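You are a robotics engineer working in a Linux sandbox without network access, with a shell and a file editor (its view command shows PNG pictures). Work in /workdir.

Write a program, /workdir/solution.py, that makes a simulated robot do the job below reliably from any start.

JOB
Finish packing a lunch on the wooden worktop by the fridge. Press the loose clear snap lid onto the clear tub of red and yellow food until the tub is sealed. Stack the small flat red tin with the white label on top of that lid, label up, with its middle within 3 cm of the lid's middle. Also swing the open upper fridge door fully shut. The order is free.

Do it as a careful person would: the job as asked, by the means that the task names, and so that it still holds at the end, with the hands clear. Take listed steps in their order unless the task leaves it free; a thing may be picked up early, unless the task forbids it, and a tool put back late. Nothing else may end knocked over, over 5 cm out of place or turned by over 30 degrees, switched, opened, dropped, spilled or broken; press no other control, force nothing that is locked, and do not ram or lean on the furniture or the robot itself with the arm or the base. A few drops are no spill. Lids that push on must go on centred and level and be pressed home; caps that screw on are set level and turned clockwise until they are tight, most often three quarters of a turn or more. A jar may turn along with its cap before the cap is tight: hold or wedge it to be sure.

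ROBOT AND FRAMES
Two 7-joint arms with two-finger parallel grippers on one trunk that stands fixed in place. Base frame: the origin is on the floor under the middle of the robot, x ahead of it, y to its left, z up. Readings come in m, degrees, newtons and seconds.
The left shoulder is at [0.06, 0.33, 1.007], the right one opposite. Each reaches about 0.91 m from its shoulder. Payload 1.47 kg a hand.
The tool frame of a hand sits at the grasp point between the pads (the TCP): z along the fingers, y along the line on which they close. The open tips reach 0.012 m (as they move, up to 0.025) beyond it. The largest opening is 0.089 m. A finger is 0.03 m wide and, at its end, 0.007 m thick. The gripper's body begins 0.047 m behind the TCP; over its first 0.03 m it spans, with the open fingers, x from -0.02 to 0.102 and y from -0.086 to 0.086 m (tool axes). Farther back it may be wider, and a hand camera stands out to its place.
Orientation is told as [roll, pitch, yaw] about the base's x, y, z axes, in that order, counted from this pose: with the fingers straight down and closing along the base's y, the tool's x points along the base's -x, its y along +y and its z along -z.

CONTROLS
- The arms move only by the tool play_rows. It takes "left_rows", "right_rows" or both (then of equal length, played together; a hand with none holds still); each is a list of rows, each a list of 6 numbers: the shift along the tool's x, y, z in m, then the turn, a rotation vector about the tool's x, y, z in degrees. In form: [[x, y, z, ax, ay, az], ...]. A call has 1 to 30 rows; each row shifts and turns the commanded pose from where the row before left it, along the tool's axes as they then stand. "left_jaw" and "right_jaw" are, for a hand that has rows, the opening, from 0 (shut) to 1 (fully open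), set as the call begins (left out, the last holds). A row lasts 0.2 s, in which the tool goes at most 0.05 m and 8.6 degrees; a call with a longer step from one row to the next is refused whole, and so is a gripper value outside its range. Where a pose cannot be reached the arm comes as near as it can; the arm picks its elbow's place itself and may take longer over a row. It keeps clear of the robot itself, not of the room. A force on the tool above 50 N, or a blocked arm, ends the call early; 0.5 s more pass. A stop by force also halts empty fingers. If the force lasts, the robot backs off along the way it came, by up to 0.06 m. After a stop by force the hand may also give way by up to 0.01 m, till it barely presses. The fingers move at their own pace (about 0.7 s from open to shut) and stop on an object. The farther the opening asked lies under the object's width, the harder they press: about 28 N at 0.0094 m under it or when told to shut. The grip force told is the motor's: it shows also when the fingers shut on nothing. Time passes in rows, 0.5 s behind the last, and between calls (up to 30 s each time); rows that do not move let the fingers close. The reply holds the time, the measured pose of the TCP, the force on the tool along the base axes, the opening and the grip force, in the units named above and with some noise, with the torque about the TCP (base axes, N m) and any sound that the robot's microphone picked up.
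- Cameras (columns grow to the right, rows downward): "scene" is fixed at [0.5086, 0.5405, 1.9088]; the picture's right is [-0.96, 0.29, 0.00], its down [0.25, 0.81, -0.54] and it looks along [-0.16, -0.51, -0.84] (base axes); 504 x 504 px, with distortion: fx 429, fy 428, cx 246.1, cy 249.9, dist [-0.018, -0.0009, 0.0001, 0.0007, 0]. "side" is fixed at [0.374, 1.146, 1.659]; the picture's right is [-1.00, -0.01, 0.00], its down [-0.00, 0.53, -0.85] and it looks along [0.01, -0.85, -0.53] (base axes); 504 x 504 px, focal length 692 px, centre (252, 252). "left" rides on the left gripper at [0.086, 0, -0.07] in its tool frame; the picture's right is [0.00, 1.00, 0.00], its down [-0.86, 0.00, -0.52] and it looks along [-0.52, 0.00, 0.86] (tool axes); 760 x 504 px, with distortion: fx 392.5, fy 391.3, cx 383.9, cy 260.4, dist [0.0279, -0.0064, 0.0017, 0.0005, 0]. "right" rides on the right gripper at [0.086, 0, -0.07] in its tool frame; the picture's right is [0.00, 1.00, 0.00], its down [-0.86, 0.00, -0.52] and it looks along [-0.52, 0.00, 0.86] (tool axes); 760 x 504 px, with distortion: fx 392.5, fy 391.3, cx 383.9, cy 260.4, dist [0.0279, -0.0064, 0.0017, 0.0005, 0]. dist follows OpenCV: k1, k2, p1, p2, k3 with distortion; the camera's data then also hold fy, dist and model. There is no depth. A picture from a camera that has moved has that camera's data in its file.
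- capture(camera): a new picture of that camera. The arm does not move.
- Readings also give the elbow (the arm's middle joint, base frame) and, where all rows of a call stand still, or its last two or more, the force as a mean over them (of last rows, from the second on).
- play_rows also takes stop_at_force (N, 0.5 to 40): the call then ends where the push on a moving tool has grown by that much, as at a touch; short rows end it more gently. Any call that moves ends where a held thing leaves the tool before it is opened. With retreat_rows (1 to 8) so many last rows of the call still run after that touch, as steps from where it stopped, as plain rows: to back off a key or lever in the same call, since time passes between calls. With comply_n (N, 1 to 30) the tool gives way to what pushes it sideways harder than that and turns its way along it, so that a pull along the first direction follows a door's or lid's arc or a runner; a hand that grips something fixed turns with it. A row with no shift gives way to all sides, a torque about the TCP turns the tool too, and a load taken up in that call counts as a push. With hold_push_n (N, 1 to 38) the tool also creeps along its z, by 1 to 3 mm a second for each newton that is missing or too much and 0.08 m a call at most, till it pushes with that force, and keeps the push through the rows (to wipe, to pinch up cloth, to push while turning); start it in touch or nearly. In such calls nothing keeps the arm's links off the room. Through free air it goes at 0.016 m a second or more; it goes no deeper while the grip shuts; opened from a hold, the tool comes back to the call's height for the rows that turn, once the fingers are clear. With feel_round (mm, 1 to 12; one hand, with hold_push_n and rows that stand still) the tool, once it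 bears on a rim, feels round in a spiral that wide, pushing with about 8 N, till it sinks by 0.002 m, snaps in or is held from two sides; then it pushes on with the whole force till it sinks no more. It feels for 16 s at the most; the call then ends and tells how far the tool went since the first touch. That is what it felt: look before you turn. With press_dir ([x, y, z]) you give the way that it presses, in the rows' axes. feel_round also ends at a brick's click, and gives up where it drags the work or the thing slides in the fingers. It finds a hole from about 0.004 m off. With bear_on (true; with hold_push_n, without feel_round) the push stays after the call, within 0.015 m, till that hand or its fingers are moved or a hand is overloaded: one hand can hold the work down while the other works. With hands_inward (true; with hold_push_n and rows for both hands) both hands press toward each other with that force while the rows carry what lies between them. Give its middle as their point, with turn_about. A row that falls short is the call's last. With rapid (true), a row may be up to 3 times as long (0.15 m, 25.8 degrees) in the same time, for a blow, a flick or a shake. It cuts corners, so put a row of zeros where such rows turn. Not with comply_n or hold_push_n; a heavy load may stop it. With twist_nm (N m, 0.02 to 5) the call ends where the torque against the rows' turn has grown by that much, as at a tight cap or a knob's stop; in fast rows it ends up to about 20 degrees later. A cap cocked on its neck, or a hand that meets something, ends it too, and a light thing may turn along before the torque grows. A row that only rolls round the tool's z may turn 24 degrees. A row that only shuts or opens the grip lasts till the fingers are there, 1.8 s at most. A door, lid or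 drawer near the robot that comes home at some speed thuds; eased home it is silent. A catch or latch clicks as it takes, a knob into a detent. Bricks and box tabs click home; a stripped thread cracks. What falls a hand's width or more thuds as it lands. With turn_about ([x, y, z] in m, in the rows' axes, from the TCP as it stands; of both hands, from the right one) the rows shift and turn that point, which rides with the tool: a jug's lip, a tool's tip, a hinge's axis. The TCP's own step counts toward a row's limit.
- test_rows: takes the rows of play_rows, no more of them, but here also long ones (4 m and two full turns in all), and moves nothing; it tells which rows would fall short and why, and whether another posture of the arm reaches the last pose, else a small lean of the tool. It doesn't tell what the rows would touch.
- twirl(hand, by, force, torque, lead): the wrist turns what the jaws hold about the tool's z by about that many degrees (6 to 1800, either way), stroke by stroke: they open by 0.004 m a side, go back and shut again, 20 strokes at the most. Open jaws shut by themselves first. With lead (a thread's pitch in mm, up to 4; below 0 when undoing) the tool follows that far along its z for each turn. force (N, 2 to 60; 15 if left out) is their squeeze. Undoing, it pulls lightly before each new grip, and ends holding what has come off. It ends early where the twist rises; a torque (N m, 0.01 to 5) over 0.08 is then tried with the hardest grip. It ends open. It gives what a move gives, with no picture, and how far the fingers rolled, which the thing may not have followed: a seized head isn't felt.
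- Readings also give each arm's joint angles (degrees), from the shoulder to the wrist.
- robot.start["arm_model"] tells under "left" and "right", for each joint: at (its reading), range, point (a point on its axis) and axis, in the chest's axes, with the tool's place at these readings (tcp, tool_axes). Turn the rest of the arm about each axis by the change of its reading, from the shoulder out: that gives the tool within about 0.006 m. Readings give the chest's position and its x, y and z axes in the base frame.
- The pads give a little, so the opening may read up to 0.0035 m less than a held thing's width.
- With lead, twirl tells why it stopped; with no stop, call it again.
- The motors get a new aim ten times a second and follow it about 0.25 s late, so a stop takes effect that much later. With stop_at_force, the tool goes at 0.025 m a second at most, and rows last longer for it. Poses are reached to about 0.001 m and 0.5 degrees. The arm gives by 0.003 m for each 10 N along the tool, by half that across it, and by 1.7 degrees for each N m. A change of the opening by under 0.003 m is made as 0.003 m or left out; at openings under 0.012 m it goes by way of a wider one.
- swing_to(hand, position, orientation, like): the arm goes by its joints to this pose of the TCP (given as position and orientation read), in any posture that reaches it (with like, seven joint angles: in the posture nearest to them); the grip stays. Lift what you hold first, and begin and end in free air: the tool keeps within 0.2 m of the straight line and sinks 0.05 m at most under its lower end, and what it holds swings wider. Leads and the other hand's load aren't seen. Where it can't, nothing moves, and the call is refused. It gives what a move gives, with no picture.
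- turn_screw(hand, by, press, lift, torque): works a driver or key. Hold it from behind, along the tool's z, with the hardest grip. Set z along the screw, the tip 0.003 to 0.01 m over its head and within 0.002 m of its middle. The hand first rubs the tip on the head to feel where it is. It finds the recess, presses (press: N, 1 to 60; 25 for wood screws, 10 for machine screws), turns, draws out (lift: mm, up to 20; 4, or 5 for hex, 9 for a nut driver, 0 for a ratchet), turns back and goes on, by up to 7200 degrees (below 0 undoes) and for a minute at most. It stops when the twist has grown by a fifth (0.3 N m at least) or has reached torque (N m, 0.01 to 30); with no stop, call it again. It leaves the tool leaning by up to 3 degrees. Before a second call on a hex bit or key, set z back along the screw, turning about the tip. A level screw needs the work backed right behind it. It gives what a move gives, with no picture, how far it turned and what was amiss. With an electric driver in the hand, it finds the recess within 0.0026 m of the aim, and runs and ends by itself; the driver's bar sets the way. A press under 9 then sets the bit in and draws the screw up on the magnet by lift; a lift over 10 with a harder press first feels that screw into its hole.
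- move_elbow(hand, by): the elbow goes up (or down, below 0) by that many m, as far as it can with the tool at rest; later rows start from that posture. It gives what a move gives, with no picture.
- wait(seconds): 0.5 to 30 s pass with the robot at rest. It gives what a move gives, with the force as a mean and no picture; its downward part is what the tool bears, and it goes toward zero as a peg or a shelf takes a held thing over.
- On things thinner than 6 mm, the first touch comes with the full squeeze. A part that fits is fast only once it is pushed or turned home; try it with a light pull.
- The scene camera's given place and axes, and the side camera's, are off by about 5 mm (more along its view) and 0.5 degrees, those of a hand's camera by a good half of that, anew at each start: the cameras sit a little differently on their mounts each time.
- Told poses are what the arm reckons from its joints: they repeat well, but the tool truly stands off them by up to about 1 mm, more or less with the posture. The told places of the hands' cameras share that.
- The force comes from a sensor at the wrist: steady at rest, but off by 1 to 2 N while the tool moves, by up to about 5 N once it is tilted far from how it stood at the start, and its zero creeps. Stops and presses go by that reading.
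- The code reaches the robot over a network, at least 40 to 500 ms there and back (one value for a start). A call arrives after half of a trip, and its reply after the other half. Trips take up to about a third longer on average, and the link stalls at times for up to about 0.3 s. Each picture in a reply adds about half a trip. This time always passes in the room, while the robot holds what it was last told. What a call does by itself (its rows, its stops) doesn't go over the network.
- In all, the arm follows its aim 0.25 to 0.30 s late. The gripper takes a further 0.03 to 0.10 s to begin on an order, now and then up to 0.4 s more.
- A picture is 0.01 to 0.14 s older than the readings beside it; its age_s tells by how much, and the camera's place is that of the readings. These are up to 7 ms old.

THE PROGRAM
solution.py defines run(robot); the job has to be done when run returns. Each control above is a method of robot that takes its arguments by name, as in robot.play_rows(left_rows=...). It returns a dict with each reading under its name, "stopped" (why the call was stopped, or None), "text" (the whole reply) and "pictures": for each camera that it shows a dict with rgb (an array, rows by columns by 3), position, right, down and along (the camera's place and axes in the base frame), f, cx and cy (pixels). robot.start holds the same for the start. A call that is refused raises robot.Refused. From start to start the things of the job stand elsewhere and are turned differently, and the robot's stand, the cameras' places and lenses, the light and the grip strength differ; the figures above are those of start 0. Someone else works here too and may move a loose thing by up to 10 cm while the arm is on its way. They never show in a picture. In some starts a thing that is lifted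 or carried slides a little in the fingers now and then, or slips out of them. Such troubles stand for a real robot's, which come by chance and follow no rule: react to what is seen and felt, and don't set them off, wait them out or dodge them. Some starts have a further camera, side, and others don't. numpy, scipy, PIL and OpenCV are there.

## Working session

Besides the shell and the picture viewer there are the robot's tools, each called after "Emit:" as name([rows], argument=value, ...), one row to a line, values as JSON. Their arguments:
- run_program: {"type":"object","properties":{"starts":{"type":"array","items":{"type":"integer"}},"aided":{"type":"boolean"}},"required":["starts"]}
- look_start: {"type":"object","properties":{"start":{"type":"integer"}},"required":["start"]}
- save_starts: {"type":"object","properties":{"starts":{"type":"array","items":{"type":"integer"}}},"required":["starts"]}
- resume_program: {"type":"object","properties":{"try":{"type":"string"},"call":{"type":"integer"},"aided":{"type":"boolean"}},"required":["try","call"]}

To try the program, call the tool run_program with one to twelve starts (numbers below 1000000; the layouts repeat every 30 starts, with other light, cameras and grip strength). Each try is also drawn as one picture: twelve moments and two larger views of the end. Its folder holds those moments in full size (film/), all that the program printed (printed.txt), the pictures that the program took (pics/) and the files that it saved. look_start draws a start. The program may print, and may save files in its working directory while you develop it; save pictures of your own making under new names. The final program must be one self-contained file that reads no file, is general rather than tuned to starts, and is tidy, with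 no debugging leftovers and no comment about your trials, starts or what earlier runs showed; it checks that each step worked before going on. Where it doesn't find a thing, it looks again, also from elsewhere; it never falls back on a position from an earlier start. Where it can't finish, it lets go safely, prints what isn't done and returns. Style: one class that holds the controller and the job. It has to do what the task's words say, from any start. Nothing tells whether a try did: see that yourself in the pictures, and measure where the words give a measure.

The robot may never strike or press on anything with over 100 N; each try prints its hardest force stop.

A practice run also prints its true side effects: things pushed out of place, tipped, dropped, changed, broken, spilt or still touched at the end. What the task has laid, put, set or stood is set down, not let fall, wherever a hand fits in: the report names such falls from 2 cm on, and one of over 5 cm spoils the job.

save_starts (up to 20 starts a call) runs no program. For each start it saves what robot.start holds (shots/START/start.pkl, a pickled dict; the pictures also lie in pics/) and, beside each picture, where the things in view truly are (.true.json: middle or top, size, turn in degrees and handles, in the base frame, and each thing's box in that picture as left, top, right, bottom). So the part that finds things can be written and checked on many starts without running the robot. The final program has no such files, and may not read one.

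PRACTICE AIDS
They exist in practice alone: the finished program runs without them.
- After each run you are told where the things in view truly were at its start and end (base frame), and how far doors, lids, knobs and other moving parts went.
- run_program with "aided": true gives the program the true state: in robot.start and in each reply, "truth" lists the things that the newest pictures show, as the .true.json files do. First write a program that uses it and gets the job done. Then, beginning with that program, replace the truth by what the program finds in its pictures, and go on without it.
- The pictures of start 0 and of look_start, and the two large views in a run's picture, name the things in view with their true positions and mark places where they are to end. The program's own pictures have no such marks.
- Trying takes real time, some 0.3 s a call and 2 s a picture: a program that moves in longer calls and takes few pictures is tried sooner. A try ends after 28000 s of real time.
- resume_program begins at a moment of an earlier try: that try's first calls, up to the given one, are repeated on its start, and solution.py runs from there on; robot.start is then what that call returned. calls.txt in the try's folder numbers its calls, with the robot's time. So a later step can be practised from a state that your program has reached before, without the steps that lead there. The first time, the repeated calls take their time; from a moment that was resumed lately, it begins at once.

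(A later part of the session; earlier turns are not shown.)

```bash
cd /workdir; ls; wc -l src/*.py; cat build.sh; cat src/a_head.py src/b_arm.py
```

```text
__pycache__
build.sh
dev
pics
runs
shots
solution.py
src
src_ctx3
start0
v
  204 src/a_head.py
  270 src/b_arm.py
   70 src/c_cam.py
  191 src/d_see.py
  187 src/e_look.py
  309 src/f_lid.py
  140 src/g_tin.py
 1371 total
#!/bin/sh
cd /workdir; (cat src/*.py | sed '/^def run(robot):/,$d'; cat dev/spy.py dev/${1:-w5}.py) > solution.py; python -m py_compile solution.py
"""Seal the food tub, stack the tin on it and shut the upper fridge door.

The lid is wider than the jaws, so both hands squeeze it between their
fingertips and lay it on the tub; one fingertip then rubs it into its seat
and presses it home.
Lengths are in metres and angles in degrees; poses are 4 x 4 matrices.
"""
import itertools

import cv2
import numpy as np
from scipy.ndimage import map_coordinates
from scipy.optimize import least_squares
from scipy.spatial.transform import Rotation

HANDS = ("left", "right")
UP = np.array([0.0, 0.0, 1.0])
DOWN = np.diag([1.0, -1.0, -1.0])
CAMERA_MOUNT = np.array([0.086, 0.0, -0.07])
OPENING = 0.089
COLUMN_SPHERES, FINGER_SPHERES = 6, 14    # the first and the last of those that cover an arm
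ELBOW_UP = np.array([0.0, 10.0, 0.0, 90.0, 0.0, 80.0, 0.0])

# Length, width and height of the things.
SIZE = {
    "lid": (0.180, 0.124, 0.0094),
    "tub": (0.171, 0.118, 0.053),
    "tin": (0.066, 0.046, 0.026),
    "roll": (0.160, 0.050, 0.045),
    "caddy": (0.128, 0.128, 0.074),
}

# What the cameras look for: half length and half width of an outline, its
# corner radius, its level above the thing's foot, and the mix of log red,
# green and blue that is greater inside it than around it.
WARM, PALE, GREEN, BLUE, WOOD = (1, 0, -1), (-1, 0, 1), (-1, 1, 0), (0, 0, 1), (1.5, 0, -1)
OUTLINE = {
    "worktop": (0.2063, 0.3232, 0.03, -0.0007, WOOD),
    "lid": (0.0899, 0.0620, 0.03, 0.008, PALE),
    "tub": (0.0807, 0.0554, 0.025, 0.030, WARM),      # the food's surface
    "tin": (0.0293, 0.0206, 0.005, 0.025, BLUE),      # the label
    "roll": (0.080, 0.026, 0.008, 0.024, GREEN),
    "caddy": (0.064, 0.064, 0.025, 0.072, WARM),      # its lid
}
# Seeking an outline: the grid's cell, the mix of colours and the least score that counts.
SEARCH = {
    "worktop": (0.006, WOOD, 0.15),
    "lid": (0.003, (-0.8, 0, 1), 0.25),
    "tub": (0.003, WARM, 0.3),
    "tin": (0.001, BLUE, 0.2),
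    "roll": (0.003, GREEN, 0.5),
    "caddy": (0.003, WARM, 0.25),
}
LEAST_SCORE = {name: score for name, (_, _, score) in SEARCH.items()}
# Sets of views over the worktop: the spot looked at, the camera's side and its slant.
SURVEY_VIEWS = [
    [(-0.035, -0.01, 180, 22), (-0.035, -0.01, 270, 16), (-0.035, -0.01, 0, 4)],
    [(-0.05, 0.15, 180, 12), (-0.05, 0.12, 0, 0), (-0.05, -0.15, 150, 20), (-0.05, -0.12, 60, 10)],
]

# The furniture's spans in the worktop's frame: origin in the middle of its
# top, x from the front edge toward the hob, y away from the fridge.
WORKTOP_HEIGHT = 0.9
WORKTOP = ((-0.207, 0.207), (-0.324, 0.324), (-0.9, 0.0))
FURNITURE = [
    ((-0.41, 0.4), (-1.07, -0.394), (-0.9, 1.0)),      # fridge
    ((0.20, 0.7), (-0.4, 0.6), (-0.9, 0.14)),          # hob and grill
    ((-1.5, -1.055), (-0.59, 1.2), (0.47, 1.3)),       # wall cupboards
    ((-1.7, -0.955), (-0.59, 1.2), (-0.9, 0.02)),      # counter behind the robot
]
HINGE = (-0.387, -1.0025)
AJAR = 16                 # up to this angle, the door is not told from its handle by sight
DOOR_VIEWS = [(55, 0.75, 55), (62, 0.85, 42)]     # the camera's side, distance and slant
# The door in its own frame: x from the hinge to the free edge, y outward.
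DOOR_WIDTH, DOOR_FACE, DOOR_BOTTOM = 0.582, 0.02, -0.22
DOOR = [
    ((0.0, DOOR_WIDTH), (-0.05, DOOR_FACE), (DOOR_BOTTOM, 0.95)),
    ((0.03, 0.55), (-0.16, -0.05), (DOOR_BOTTOM, 0.95)),     # shelves
    ((0.528, 0.558), (DOOR_FACE, 0.088), (-0.15, 0.2)),      # handle
]

# Holding the lid: the left hand is a fork with two contacts, the right one is shut.
LID_JAWS = {"left": 0.045, "right": 0.0}
LID_SIDE = {"left": 1, "right": -1}
LID_WAYS = {  # the wrist's lean along and across the squeeze, and the camera's side
    "left": list(itertools.product(((0, 0), (6, 0)), (0, 180))),
    "right": list(itertools.product(itertools.product((-3, -11, -19), (-35, -22, -10, 0, 10, 22, 35)), (90, 270))),
}
SEAT_HEIGHT = 0.0488      # of the lid's lower edge, lying loose on the tub
CARRY_HEIGHT = 0.085
SQUEEZE, PRESS = 11.0, 47.0
GIVE = 0.0004             # of an arm, per newton
TWIST_GIVE = 2.0          # of a wrist, per newton metre
NEARBY = sorted(itertools.product(np.arange(-0.16, 0.17, 0.02), repeat=2), key=np.linalg.norm)
TIN_PLAY = 0.012          # how much wider than the tin the jaws open


def shift(x=0.0, y=0.0, z=0.0):
    pose = np.eye(4)
    pose[:3, 3] = x, y, z
    return pose


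def turn(axis, degrees):
    pose = np.eye(4)
    pose[:3, :3] = Rotation.from_euler(axis, degrees, degrees=True).as_matrix()
    return pose


def flat(x, y, z, yaw):
    return shift(x, y, z) @ turn("z", yaw)


def yaw_of(pose):
    return np.degrees(np.arctan2(pose[..., 1, 0], pose[..., 0, 0]))


def heading(degrees):
    return np.array([np.cos(np.radians(degrees)), np.sin(np.radians(degrees))])


def wrap(degrees, period=360.0):
    return (degrees + period / 2) % period - period / 2


def apply(pose, points):
    return np.asarray(points) @ pose[:3, :3].T + pose[:3, 3]


def tool_pose(numbers):
    """Poses from (x, y, z, the wrist's lean toward x and y, the camera's side)."""
    numbers = np.asarray(numbers, float)
    rows = numbers.reshape(-1, 6)
    lean = Rotation.from_rotvec(np.c_[-rows[:, 4], rows[:, 3], 0 * rows[:, 3]], degrees=True)
    roll = Rotation.from_rotvec(np.outer(rows[:, 5], UP), degrees=True)
    poses = np.tile(np.eye(4), (len(rows), 1, 1))
    poses[:, :3, :3] = (lean * roll).as_matrix() @ DOWN
    poses[:, :3, 3] = rows[:, :3]
    return poses.reshape(numbers.shape[:-1] + (4, 4))


def tool_numbers(pose):
    """The inverse of tool_pose, for one pose."""
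    wrist = -pose[:3, 2]
    side = np.hypot(*wrist[:2])
    lean = wrist[:2] / max(side, 1e-9) * np.degrees(np.arctan2(side, wrist[2]))
    upright = np.linalg.inv(tool_pose([0, 0, 0, *lean, 0]) @ turn("x", 180)) @ pose
    return np.r_[pose[:3, 3], lean, yaw_of(upright)]


def step_between(a, b):
    """The row (shift and rotation vector in a's axes) that leads from a to b."""
    change = np.linalg.inv(a) @ b
    return np.r_[change[:3, 3], Rotation.from_matrix(change[:3, :3]).as_rotvec(degrees=True)]


def stepped(pose, row):
    change = shift(*row[:3])
    change[:3, :3] = Rotation.from_rotvec(row[3:], degrees=True).as_matrix()
    return pose @ change


def block(frame, spans):
    """A box as (pose of its middle, half sizes) from its spans in a frame."""
    spans = np.array(spans, float)
    return frame @ shift(*spans.mean(1)), np.ptp(spans, axis=1) / 2


def tip_reach(opening):
    """How far the fingertips stand beyond the TCP."""
    return float(np.interp(opening, [0, 0.03, 0.0535, 0.07, 0.08, 0.089],
                           [0.0246, 0.0246, 0.0225, 0.0192, 0.016, 0.012]))


def fingertips(opening):
    """Points that fill the fingers' ends, in the tool's frame."""
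    tip, half = tip_reach(opening), opening / 2 + 0.007
    return np.mgrid[-0.015:0.015:21j, -half:half:5j, tip - 0.012:tip:9j].reshape(3, -1).T


def raised(pose):
    """A thing's pose when it is lifted straight up for carrying."""
    return shift(z=WORKTOP_HEIGHT + CARRY_HEIGHT - pose[2, 3]) @ pose


def is_level(pose):
    return pose[2, 2] > 0.99


def best_of(pairs):
    """Of pairs of something and its score, the one that scores highest."""
    return max(pairs, key=lambda pair: pair[1])


def between(a, b, count):
    """Level poses from a (left out) to b, turning the shorter way."""
    return [flat(*(a[:3, 3] + share * (b[:3, 3] - a[:3, 3])), yaw_of(a) + share * wrap(yaw_of(b) - yaw_of(a)))
            for share in np.arange(1, count + 1) / count]


class Setback(Exception):
    """A step went wrong; it can be tried again after a fresh look."""


class LunchPacker:
    def __init__(self, robot):
        self.robot = robot
        self.state = dict(robot.start)
        self.heard = ""
        self.random = np.random.default_rng(0)
        self.arms = {hand: self.arm_model(hand) for hand in HANDS}
        self.mount = {camera: np.zeros(6) for camera in HANDS + ("scene",)}
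        self.worktop = None
        self.door_angle = None
        self.things = {}
        self.doubted = {}
        self.surveyed = False
        self.lid_handled = False

    # ------------------------------------------------------------ the arms

    def arm_model(self, hand):
        """Joint axes at the start, and spheres that cover each link."""
        told = self.state["arm_model"][hand]
        chest = shift(*self.state["chest position"])
        chest[:3, :3] = np.array(self.state["chest axes"]).T
        point = apply(chest, told["point"])
        axis = np.array(told["axis"]) @ chest[:3, :3].T
        axis /= np.linalg.norm(axis, axis=1, keepdims=True)
        tool = shift(*told["tcp"])
        tool[:3, :3] = np.array(told["tool_axes"]).T
        tool = chest @ tool
        fore = axis[4] * np.sign(axis[4] @ (point[4] - point[3]))
        upper = point[2] - point[1]
        capsules = [  # link, both ends, radius, number of spheres
            (0, point[0] - 0.25 * UP, point[0], 0.068, 4),
            (1, point[1] - 0.04 * axis[1], point[1] + 0.07 * axis[1], 0.075, 2),
            (2, point[1] + 0.25 * upper + 0.04 * axis[1], point[1] + 0.5 * upper, 0.062, 2),
            (3, point[1] + 0.7 * upper, point[3], 0.06, 2),
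            (4, point[3] - 0.06 * axis[3], point[4] - 0.25 * fore - 0.02 * axis[3], 0.058, 3),
            (5, point[4] - 0.21 * fore, point[4] - 0.16 * fore, 0.052, 2),
            (5, point[4] - 0.1 * fore + 0.03 * axis[5], point[4] + 0.065 * axis[5], 0.048, 3),
            (6, point[4], apply(tool, [0, 0, -0.247]), 0.052, 2),
            (7, apply(tool, [0, 0, -0.2]), apply(tool, [0, 0, -0.12]), 0.044, 3),
        ]
        spheres = [(link, *centre, radius + 0.012) for link, a, b, radius, count in capsules
                   for centre in np.linspace(a, b, count)]
        for *centre, radius in [(0, 0.025, -0.085, 0.033), (0, -0.025, -0.085, 0.033),
                                (0.086, 0, -0.078, 0.025), (0.055, 0, -0.11, 0.018),
                                (-0.05, 0.022, -0.115, 0.027), (-0.05, -0.022, -0.115, 0.027)]:
            spheres.append((7, *apply(tool, centre), radius + 0.005))
        spheres = np.array(spheres)
        return dict(at=np.array(told["at"], float), limits=np.array(told["range"], float),
                    point=point, axis=axis, tool=tool, link=spheres[:, 0].astype(int),
                    centre=spheres[:, 1:4], radius=spheres[:, 4])

    def links(self, hand, joints):
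        """How each link has moved since the start: N x 8 poses for N postures."""
        arm = self.arms[hand]
        angles = np.radians(joints - arm["at"])
        own = np.tile(np.eye(4), angles.shape + (1, 1))
        spin = Rotation.from_rotvec((angles[..., None] * arm["axis"]).reshape(-1, 3))
        own[..., :3, :3] = spin.as_matrix().reshape(angles.shape + (3, 3))
        own[..., :3, 3] = arm["point"] - np.einsum("njab,jb->nja", own[..., :3, :3], arm["point"])
        moved = [np.broadcast_to(np.eye(4), (len(joints), 4, 4))]
        for joint in range(7):
            moved.append(moved[-1] @ own[:, joint])
        return np.stack(moved, 1)

    def follow(self, hand, joints, paths):
        """Postures along N x K poses, and which of the N paths the arm can follow."""
        arm = self.arms[hand]
        joints = np.broadcast_to(joints, (len(paths), 7))
        low, high = arm["limits"].T
        postures, able = [], np.ones(len(paths), bool)
        for goal in paths.transpose(1, 0, 2, 3):
            for _ in range(4):
                moved = self.links(hand, joints)
                tool = moved[:, 7] @ arm["tool"]
                spin = Rotation.from_matrix(goal[:, :3, :3] @ tool[:, :3, :3].transpose(0, 2, 1))
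                error = np.c_[goal[:, :3, 3] - tool[:, :3, 3], 0.3 * spin.as_rotvec()]
                axis = np.einsum("njab,jb->nja", moved[:, :7, :3, :3], arm["axis"])
                point = np.einsum("njab,jb->nja", moved[:, :7, :3, :3], arm["point"]) + moved[:, :7, :3, 3]
                lever = np.concatenate([np.cross(axis, tool[:, None, :3, 3] - point), 0.3 * axis], 2)
                change = np.degrees(lever @ np.linalg.solve(
                    lever.transpose(0, 2, 1) @ lever + 1e-4 * np.eye(6), error[..., None]))[..., 0]
                change /= np.maximum(1, np.abs(change).max(1, keepdims=True) / 20)
                joints = np.clip(joints + change, low, high)
            able &= np.linalg.norm(error, axis=1) < 0.002
            able &= np.minimum(joints - low, high - joints).min(1) > 3
            able &= np.linalg.norm(point[:, 4] - point[:, 1], axis=1) < 0.632
            postures.append(joints)
        return np.stack(postures, 1), able

    def postures(self, hand, paths):
        """As follow, but beginning in the elbow-up posture at each path's first pose."""
        arm = self.arms[hand]
        first = paths[:, 0]
        joints = np.tile(ELBOW_UP, (len(paths), 1))
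        start = (self.links(hand, joints)[:, 7] @ arm["tool"])[:, :2, 3] - arm["point"][0, :2]
        end = (first @ shift(z=-0.3))[:, :2, 3] - arm["point"][0, :2]
        swing = np.degrees(np.arctan2(end[:, 1], end[:, 0]) - np.arctan2(start[:, 1], start[:, 0]))
        joints[:, 0] += wrap(swing) * np.sign(arm["axis"][0, 2])
        tool = self.links(hand, joints)[:, 7] @ arm["tool"]
        lead = np.array([tool_pose(np.r_[tool_numbers(goal)[:5], tool_numbers(now)[5]]) for goal, now in zip(first, tool)])
        joints = self.follow(hand, joints, np.repeat(lead[:, None], 3, 1))[0][:, -1]
        roll = yaw_of(np.linalg.inv(lead) @ first) * np.sign(arm["axis"][6] @ arm["tool"][:3, 2])
        joints[:, 6] = wrap(joints[:, 6] + roll)
        return self.follow(hand, joints, paths)

    def body(self, hand, postures, opening):
        """Spheres (x, y, z, radius) that cover the arm, its fingers last."""
        arm = self.arms[hand]
        moved = self.links(hand, postures.reshape(-1, 7))
        half, tip = opening / 2, tip_reach(opening)
        fingers = np.array([(x, side * (half + out), z, radius) for side in (-1, 1) for x, out, z, radius in [
            (0, 0.014, tip - 0.072, 0.026), (0, 0.008, tip - 0.043, 0.019),
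            (-0.008, 0.004, tip - 0.022, 0.01), (0.008, 0.004, tip - 0.022, 0.01),
            (-0.01, 0.003, tip - 0.005, 0.007), (0, 0.003, tip - 0.005, 0.007),
            (0.01, 0.003, tip - 0.005, 0.007)]])
        link = np.r_[arm["link"], [7] * len(fingers)]
        centre = np.r_[arm["centre"], apply(arm["tool"], fingers[:, :3])]
        moved = moved[:, link]
        centre = np.einsum("nsab,sb->nsa", moved[..., :3, :3], centre) + moved[..., :3, 3]
        radius = np.broadcast_to(np.r_[arm["radius"], fingers[:, 3]], centre.shape[:2])
        return np.dstack([centre, radius]).reshape(postures.shape[:-1] + (-1, 4))

    def body_now(self, hand):
        return self.body(hand, self.joints(hand), self.state[hand + "_opening"])

    def door_frame(self, angle):
        """The door's frame; its y axis points out of the outer face."""
        return self.worktop @ flat(*HINGE, 0, 90 + angle)

    def obstacles(self, without=(), only=None):
        boxes = [("furniture", block(self.worktop, spans)) for spans in FURNITURE]
        boxes.append(("worktop", block(self.worktop, WORKTOP)))
        if self.door_angle is not None:
            boxes += [("door", block(self.door_frame(self.door_angle), spans)) for spans in DOOR]
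        boxes += [(name, (pose @ shift(z=SIZE[name][2] / 2), np.array(SIZE[name]) / 2))
                  for name, pose in self.things.items()]
        return [box for name, box in boxes if name not in without and only in (None, name)]

    @staticmethod
    def room_gap(body, boxes, first=COLUMN_SPHERES):
        """The least distance between the boxes and a body's spheres, by default from its upper arm on."""
        body = body[..., first:, :]
        gap = np.full(body.shape[:-1], np.inf)
        for pose, half in boxes:
            out = np.abs((body[..., :3] - pose[:3, 3]) @ pose[:3, :3]) - half
            gap = np.minimum(gap, np.linalg.norm(np.maximum(out, 0), axis=-1) + np.minimum(out.max(-1), 0))
        return (gap - body[..., 3]).min(-1)

    @staticmethod
    def body_gap(a, b):
        """The least distance between two bodies."""
        square = ((a[..., :, None, :3] ** 2).sum(-1) + (b[..., None, :, :3] ** 2).sum(-1)
                  - 2 * a[..., :3] @ np.swapaxes(b[..., :3], -1, -2))
        return (np.sqrt(np.maximum(square, 0)) - a[..., :, None, 3] - b[..., None, :, 3]).min((-1, -2))

    def own_gap(self, hand, body):
        """The least distance from a hand to its own arm's column and upper arm."""
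        link = self.arms[hand]["link"]
        return self.body_gap(body[..., :np.sum(link <= 2), :], body[..., np.sum(link <= 5):, :])

    # -------------------------------------------------------------- moving

    def pose(self, hand):
        pose = shift(*self.state[hand + "_position"])
        spin = Rotation.from_euler("xyz", self.state[hand + "_orientation"], degrees=True)
        pose[:3, :3] = spin.as_matrix() @ np.diag([-1.0, 1.0, -1.0])
        return pose

    def joints(self, hand):
        return np.array(self.state[hand + "_joint angles"], float)

    def force(self, hand):
        return np.array(self.state[hand + "_contact_force"], float)

    def call(self, control, **arguments):
        """Runs a control, keeps its readings and tells why it stopped, if it did."""
        reply = getattr(self.robot, control)(**arguments)
        self.state.update(reply)
        self.heard += str(reply.get("heard") or "")
        return reply["stopped"]

    def move(self, paths, stride=0.04, jaws=None, rest=1, **options):
        """Takes each hand through its list of poses, the hands keeping step."""
        last = {hand: self.pose(hand) for hand in paths}
        rows = {hand: [] for hand in paths}
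        for goals in zip(*paths.values()):
            steps = [step_between(last[hand], goal) for hand, goal in zip(paths, goals)]
            count = max(max(np.linalg.norm(step[:3]) / stride, np.linalg.norm(step[3:]) / 8) for step in steps)
            count = max(1, int(np.ceil(count)))
            for hand, step in zip(paths, steps):
                way = [stepped(last[hand], step * k / count) for k in range(count + 1)]
                rows[hand] += [step_between(a, b).tolist() for a, b in zip(way, way[1:])]
                last[hand] = way[-1]
        for hand in paths:
            rows[hand] += [[0.0] * 6] * rest
        options.update({hand + "_jaw": float(opening / OPENING) for hand, opening in (jaws or {}).items()})
        for first in range(0, len(rows[hand]), 30):
            stopped = self.call("play_rows", **options,
                                **{hand + "_rows": rows[hand][first:first + 30] for hand in paths})
            if stopped:
                return stopped
        return None

    def set_jaw(self, hand, opening):
        if abs(self.state[hand + "_opening"] - opening) > 0.002:
            self.move({hand: [self.pose(hand)]}, jaws={hand: opening}, rest=4)

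    def lower(self, hand, free, further):
        """Lowers a hand through free air and then on until it touches; tells whether it did."""
        if free:
            self.move({hand: [shift(z=-free) @ self.pose(hand)]}, stride=0.015)
        return bool(self.move({hand: [shift(z=-further) @ self.pose(hand)]}, stride=0.004, stop_at_force=3))

    def find_route(self, hand, goal):
        """Postures that lead to the posture `goal`, clear of the room and the other arm; or None."""
        other, boxes = self.body_now(HANDS[hand == "left"]), self.obstacles()

        def gaps(postures):
            body = self.body(hand, postures, self.state[hand + "_opening"])
            return np.min([self.room_gap(body, boxes), self.body_gap(body, other) + 0.015,
                           self.own_gap(hand, body) + 0.02], axis=0)

        line = np.linspace(self.joints(hand), goal, 4)
        wanted = min(0.03, gaps(line[[0, -1]]).min() - 0.002)
        low, high = self.arms[hand]["limits"].T
        best, best_merit, best_gap = line, -np.inf, -np.inf
        for count, spread in [(1, 0)] + [(80, spread) for spread in (10, 25, 25, 10, 40, 25, 10, 5)]:
            corners = np.repeat(best[None], count, 0)
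            corners[:, 1:3] += self.random.normal(0, spread, (count, 2, 7)) * [1, 1, 0.3, 1, 0.5, 1, 1]
            corners[:, 1:3] = np.clip(corners[:, 1:3], low + 5, high - 5)
            ways = np.linspace(corners[:, :-1], corners[:, 1:], 14, axis=2)
            gap = gaps(ways).reshape(count, -1)
            length = np.linalg.norm(np.diff(corners, axis=1), axis=2).sum(1)
            merit = np.minimum(gap.min(1), wanted) + np.minimum(gap, 0.03).mean(1) - 3e-5 * length
            if merit.max() > best_merit:
                best, best_merit, best_gap = corners[merit.argmax()], merit.max(), gap[merit.argmax()].min()
            if best_gap >= wanted:
                return best[[-1]] if count == 1 else best[1:]
        return best[1:] if best_gap >= min(wanted, 0.003) else None

    def swing(self, hand, posture):
        """Goes to a posture along the straight line in joint space, in moderate pieces."""
        start = self.joints(hand)
        pieces = int(np.abs((posture - start) * [1, 1, 1, 1, 1, 1, 0.5]).max() // 50) + 1
        for joints in np.linspace(start, posture, pieces + 1)[1:]:
            pose = self.links(hand, joints[None])[0, 7] @ self.arms[hand]["tool"]
            spin = Rotation.from_matrix(pose[:3, :3] @ np.diag([-1.0, 1.0, -1.0]))
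            if self.call("swing_to", hand=hand, position=pose[:3, 3].tolist(), like=joints.tolist(),
                         orientation=spin.as_euler("xyz", degrees=True).tolist()):
                raise Setback(f"the {hand} arm met something on its way")

    def travel(self, hand, *goals):
        """Goes through free air to the first of the poses that can be reached; tells whether it did."""
        postures, able = self.postures(hand, np.array(goals)[:, None])
        for goal in postures[able, 0]:
            body = self.body(hand, goal, self.state[hand + "_opening"])
            if self.room_gap(body, self.obstacles()) < 0 or self.own_gap(hand, body) < -0.015:
                continue
            for _ in range(2):
                route = self.find_route(hand, goal)
                if route is None:
                    break
                try:
                    for posture in route:
                        self.swing(hand, posture)
                    return True
                except self.robot.Refused:
                    continue
        return False
```

```bash
cd /workdir; cat src/c_cam.py src/d_see.py
```

```text
    # ------------------------------------------------------------- cameras

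    def camera_pose(self, picture, mount=None):
        """Where a picture was taken from, with the camera's mount corrected."""
        pose = shift(*picture["position"])
        pose[:3, :3] = np.array([picture["right"], picture["down"], picture["along"]]).T
        return stepped(pose, self.mount[picture["camera"]] if mount is None else mount)

    @staticmethod
    def lens(picture):
        matrix = np.array([[picture["f"], 0, picture["cx"]],
                           [0, picture.get("fy", picture["f"]), picture["cy"]], [0, 0, 1.0]])
        return matrix, np.array(picture.get("dist", [0] * 5), float)

    def project(self, picture, points):
        """The pixels (column, row) of points; far outside for those out of view."""
        local = apply(np.linalg.inv(self.camera_pose(picture)), points)
        x, y = np.moveaxis(local[..., :2] / np.maximum(local[..., 2:], 1e-3), -1, 0)
        matrix, (k1, k2, p1, p2, k3) = self.lens(picture)
        square = np.minimum(x * x + y * y, 3.0)
        radial = 1 + square * (k1 + square * (k2 + square * k3))
        bent = np.stack([x * radial + 2 * p1 * x * y + p2 * (square + 2 * x * x),
                         y * radial + 2 * p2 * x * y + p1 * (square + 2 * y * y)], -1)
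        pixels = bent * np.diag(matrix)[:2] + matrix[:2, 2]
        pixels[local[..., 2] < 0.01] = -1e4
        return np.clip(pixels, -1e4, 1e4)

    def sample(self, picture, layer, points):
        """A layer's values where points appear; NaN where they are hidden."""
        where = np.moveaxis(self.project(picture, points), -1, 0)[::-1]
        values = map_coordinates(layer, where, order=1)
        return np.where(map_coordinates(picture["clear"], where, order=0) > 0, values, np.nan)

    def prepare(self, camera, picture):
        """Adds to a picture where the robot hides the view, and its log colours."""
        picture = dict(picture, camera=camera)
        clear = np.zeros(picture["rgb"].shape[:2], np.uint8)
        clear[3:-3, 3:-3] = 1
        inverse = np.linalg.inv(self.camera_pose(picture))
        for hand in HANDS:
            body = self.body_now(hand)
            if hand == camera:
                body = np.r_[body[:np.sum(self.arms[hand]["link"] <= 4)], body[-FINGER_SPHERES:]]
            if self.state[hand + "_grasp_force"] > 10 and self.state[hand + "_opening"] > 0.02:
                body = np.r_[body, [[*apply(self.pose(hand), [0, 0, 0.006]), 0.04]]]     # what it holds
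            for (column, row), depth, radius in zip(self.project(picture, body[:, :3]),
                                                    apply(inverse, body[:, :3])[:, 2], body[:, 3]):
                if depth > 0.03:
                    cv2.circle(clear, (int(column), int(row)), int(picture["f"] * radius / depth) + 3, 0, -1)
        picture["clear"] = clear
        picture["log"] = np.log(cv2.GaussianBlur(picture["rgb"].astype(np.float32), (0, 0), 0.7) + 10)
        return picture

    def capture(self, camera):
        return self.prepare(camera, self.robot.capture(camera=camera)["pictures"][camera])

    def glance(self, *hands):
        """Pictures from the scene camera and from these hands, as they stand."""
        return [self.capture(camera) for camera in ("scene", *hands)]

    def viewpoint(self, spot, side, distance, slant):
        """The tool pose whose camera stands on one side of a spot and looks at it.

        `slant` is the angle of the line of sight from the vertical; the spot
        appears above the picture's middle, clear of the fingers.
        """
        pose = tool_pose([0, 0, 0, *((slant - 24) * heading(side)), side])
        sight = np.r_[np.sin(np.radians(slant)) * heading(side), np.cos(np.radians(slant))]
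        return shift(*(spot + distance * sight - pose[:3, :3] @ CAMERA_MOUNT)) @ pose

    # -------------------------------------------------------------- seeing

    @staticmethod
    def layer(picture, mix):
        if mix not in picture:
            picture[mix] = picture["log"] @ np.array(mix, np.float32)
        return picture[mix]

    def over_worktop(self, points):
        return (np.abs(apply(np.linalg.inv(self.worktop), points)[..., :2]) < OUTLINE["worktop"][:2]).all(-1)

    def sight_lines(self, picture, points, radius):
        """Spheres along the line of sight to each point, from the worktop up to the tallest thing's top."""
        eye = self.camera_pose(picture)[:3, 3]
        rays, levels = points - eye, WORKTOP_HEIGHT + np.linspace(0, SIZE["caddy"][2], 16)
        return np.insert(eye + rays[:, None] * ((levels - eye[2]) / rays[:, 2:])[..., None], 3, radius, axis=2)

    def beside_wood(self, picture):
        """A picture's log colours, counted from those of the bare worktop."""
        if "wood" not in picture:
            spots = apply(self.worktop, np.mgrid[-0.19:0.19:39j, -0.3:0.3:61j, 0:0:1j].reshape(3, -1).T)
            spots = spots[self.room_gap(self.sight_lines(picture, spots, 0.015), self.obstacles(without=("worktop",)), 0) > 0]
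            colours = np.stack([self.sample(picture, picture["log"][..., k], spots) for k in range(3)], 1)
            colours = colours[np.nan_to_num(colours[:, 0], nan=np.inf) < np.log(255)]
            picture["wood"] = np.median(colours if len(colours) > 20 else picture["log"].reshape(-1, 3), axis=0)
        return picture["log"] - picture["wood"]

    def marker(self, name, picture):
        """The pixels whose colour tells a thing from the others, and the share it has of them."""
        if name == "worktop":
            colour = picture["log"] - np.median(picture["log"], axis=(0, 1))
            return (colour @ WARM > -0.2) & (colour[..., 0] > -0.3), 0.5
        colour = self.beside_wood(picture)
        light, warm, red = colour.mean(2), colour @ WARM, -(colour @ GREEN)
        if name == "tin":
            paper = cv2.morphologyEx(light, cv2.MORPH_CLOSE, np.ones((9, 9), np.uint8))
            return (paper - light > 0.3) & (paper > -0.6) & (warm < -0.15) & (np.abs(red) < 0.3), 0.06
        return {"lid": ((warm < -0.08) & (light > -0.8) & (red > -0.4), 0.7),
                "tub": (red > 0.3, 0.2),
                "roll": (red < -0.5, 0.7),
                "caddy": ((warm > 0.25) & (red < 0.3), 0.7)}[name]

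    @staticmethod
    def grid(name, reach, cell):
        """Points at an outline's level that hold it wherever it is within reach."""
        count = int((np.hypot(*OUTLINE[name][:2]) + reach) / cell) + 6
        span = np.arange(-count, count + 1) * cell
        return np.stack(np.meshgrid(span, span, [OUTLINE[name][3]]), -1)[:, :, 0]

    def top_view(self, pictures, layers, grid):
        """The mean of the pictures' layers on a grid; zero where none of them shows it."""
        values = np.array([self.sample(picture, layer.astype(np.float32), grid)
                           for picture, layer in zip(pictures, layers)])
        return np.nansum(values, 0) / np.maximum(np.isfinite(values).sum(0), 1)

    def slopes(self, pictures, mix, grid):
        """Which way a mix of colours rises on a grid (faint slopes count little), and what is in view."""
        total = np.zeros(grid.shape, np.float32)
        for picture in pictures:
            values = self.sample(picture, self.layer(picture, mix), grid)
            slope = np.stack(np.gradient(cv2.GaussianBlur(values, (3, 3), 0)), -1)
            seen = np.isfinite(slope).all(-1, keepdims=True)
            slope = np.where(seen, slope, 0)
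            size = np.linalg.norm(slope, axis=-1, keepdims=True)
            total += np.dstack([slope * size / (size ** 2 + 0.02 ** 2), seen])
        return total / np.maximum(total[..., 2:], 1)

    def food_shift(self, pictures):
        """The least shift of the tub that accounts for the bright food that pictures show beside the lid."""
        cell, tub = 0.005, self.things["tub"]
        grid = self.grid("tub", 0.1, cell).reshape(-1, 3) + tub[:3, 3]
        sights = []
        for picture in pictures:
            colour = self.beside_wood(picture)
            red, yellow = colour @ (1, -1, 0), colour @ (0, 1, -1)
            food = ((red - 0.3 * yellow > 0.32) | (yellow - np.abs(red) > 0.23)) & (colour[..., 0] > -0.8)
            spots = grid[map_coordinates(food, self.project(picture, grid).T[::-1], order=0)]
            sights.append(self.sight_lines(picture, spots, 0.006))
        sights = np.concatenate(sights)
        sights = sights[(self.room_gap(sights, self.obstacles(only="worktop"), 0) < 0)
                        & (self.room_gap(sights, self.obstacles(without=("worktop", "lid", "tub")), 0) > 0.005)]
        length, width, _, level, _ = OUTLINE["tub"]
        spans = (-length, length), (-width, width), (0, level)
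        shifts = np.mgrid[-0.1:0.1:21j, -0.1:0.1:21j].reshape(2, -1).T
        stray = [np.sum(self.room_gap(sights, [block(shift(*offset) @ tub, spans)], 0) > 0) for offset in shifts]
        return shifts[np.argmin(np.multiply(stray, cell ** 2) + 0.0075 * np.linalg.norm(shifts, axis=1))]

    @staticmethod
    def best_match(name, slopes, grid, weight):
        """Slides an outline over a map of colour slopes: its best pose and score.

        The map's third layer tells what was in view; a missing edge counts against it there.
        """
        length, width, corner, level, _ = OUTLINE[name]
        cell = grid[0, 1, 0] - grid[0, 0, 0]
        inset = 0.0012 * (name == "tin")    # its rim may show as a mere line, whose outer side must not count
        rim = int(np.hypot(length, width) / cell) + 5
        near = np.stack(np.meshgrid(*[np.arange(-rim, rim + 1) * cell] * 2), -1)
        weight = weight[rim:-rim, rim:-rim]
        best = (None, -1.0)
        for yaw in np.arange(0, 180, np.degrees(1.5 / rim)):
            out = np.abs(near @ turn("z", yaw)[:2, :2]) - [length - corner, width - corner] + inset
            distance = np.linalg.norm(np.maximum(out, 0), axis=-1) + np.minimum(out.max(-1), 0) - corner
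            template = np.stack(np.gradient(np.tanh(-distance / cell)), -1)
            size = np.linalg.norm(template, axis=-1)
            template = np.dstack([template, -0.25 * size]) / (0.75 * size.sum())
            scores = cv2.matchTemplate(slopes, template.astype(np.float32), cv2.TM_CCORR)
            _, score, _, (column, row) = cv2.minMaxLoc(scores * weight)
            if score > best[1]:
                best = (flat(*(grid[row + rim, column + rim] - level * UP), yaw), score)
        return best

    def search(self, name, pictures, middle, reach, trust=0.0, tilt=np.eye(4)):
        """The pose near `middle` at which a thing fits best, and how well (up to 1).

        `trust` is how much an outline counts where the thing's own colours are not seen in it.
        """
        cell, mix, _ = SEARCH[name]
        plane, grid = shift(*middle) @ tilt, self.grid(name, reach, cell)
        points = apply(plane, grid)
        marks, shares = zip(*[self.marker(name, picture) for picture in pictures])
        across = int(OUTLINE[name][1] / cell) * 2 - 1
        weight = np.clip(cv2.blur(self.top_view(pictures, marks, points), (across, across)) / shares[0], trust, 1)
        if name != "worktop":
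            weight *= self.over_worktop(points)
        pose, score = self.best_match(name, self.slopes(pictures, mix, points), grid, weight)
        return plane @ pose, score

    def edges(self, name, pose, picture, reach):
        """Rays to where an outline's straight sides appear, with their normals and places on it."""
        length, width, corner, level, mix = OUTLINE[name]
        along = np.linspace(-1, 1, 25)
        points = np.concatenate([np.c_[0 * along + side * length, along * (width - corner)] for side in (-1, 1)]
                                + [np.c_[along * (length - corner), 0 * along + side * width] for side in (-1, 1)])
        normals = np.repeat([[-1.0, 0, 0], [1, 0, 0], [0, -1, 0], [0, 1, 0]], len(along), 0)
        points = np.c_[points, np.full(len(points), level)]
        eye = apply(np.linalg.inv(pose), self.camera_pose(picture)[:3, 3]) - points
        offsets = np.arange(-reach, reach, 0.0004)
        lines = apply(pose, points[:, None] + offsets[:, None] * normals[:, None])
        fall = -np.gradient(self.sample(picture, self.layer(picture, mix), lines), axis=1)
        usable = np.isfinite(fall).all(1) & (eye[:, 2] > 0.03)
        if name in ("tub", "worktop"):  # not where the wall or the side is seen, too
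            usable &= (eye * normals).sum(1) < 0.05 * eye[:, 2]
        fall = np.nan_to_num(fall)
        peak = fall.argmax(1)
        weight = np.maximum(fall - 0.5 * fall.max(1, keepdims=True), 0)
        weight *= np.abs(np.arange(len(offsets)) - peak[:, None]) <= 5
        usable &= (fall.max(1) > 0.008) & (peak > 1) & (peak < len(offsets) - 2)
        found = points + (weight @ offsets / np.maximum(weight.sum(1), 1e-9))[:, None] * normals
        rays = apply(np.linalg.inv(self.camera_pose(picture)) @ pose, found[usable])
        return rays, normals[usable], points[usable]

    def refine(self, poses, pictures, calibrate=None):
        """Fits the outlines of several things to the pictures, and one camera's mount with them.

        Returns their poses and, for each, the share of its outline that was confirmed.
        """
        names, poses = list(poses), dict(poses)
        for reach in (0.012, 0.006, 0.0035):
            found = [(k, picture, *self.edges(name, poses[name], picture, reach))
                     for k, name in enumerate(names) for picture in pictures]

            def misfits(values):
                moves = values[6:].reshape(-1, 4)
                inverse = [np.linalg.inv(poses[name] @ flat(x, y, 0, yaw)) for name, (x, y, yaw, _) in zip(names, moves)]
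                eyes = {id(picture): self.camera_pose(picture, values[:6] if picture["camera"] == calibrate else None)
                        for picture in pictures}
                gaps = []
                for k, picture, rays, normals, points in found:
                    eye = inverse[k] @ eyes[id(picture)]
                    sight = rays @ eye[:3, :3].T
                    hits = eye[:3, 3] + sight * ((points[:, 2] - eye[2, 3]) / sight[:, 2])[:, None]
                    gaps.append(((hits - points) * normals).sum(1) - moves[k, 3])
                return gaps

            def residuals(values):
                gaps = np.concatenate(misfits(values)) / (reach / 7)
                prior = np.r_[[0.003] * 3, [0.35] * 3, [0.02, 0.02, 10, 0.0003] * len(names)]
                return np.r_[0.4 * np.sign(gaps) * np.sqrt(np.log1p(gaps ** 2)), values / prior]

            first = np.r_[self.mount.get(calibrate, np.zeros(6)), np.zeros(4 * len(names))]
            values = least_squares(residuals, first, x_scale="jac", max_nfev=15).x
            gaps = misfits(values)
            for name, (x, y, yaw, _) in zip(names, values[6:].reshape(-1, 4)):
                poses[name] = poses[name] @ flat(x, y, 0, yaw)
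            if calibrate:
                self.mount[calibrate] = values[:6]
        confirmed = {name: set() for name in names}
        for (k, _, _, _, points), gap in zip(found, gaps):
            confirmed[names[k]] |= {tuple(point[:2]) for point in points[np.abs(gap) < 0.0012]}
        return poses, {name: len(points) / 100 for name, points in confirmed.items()}
```

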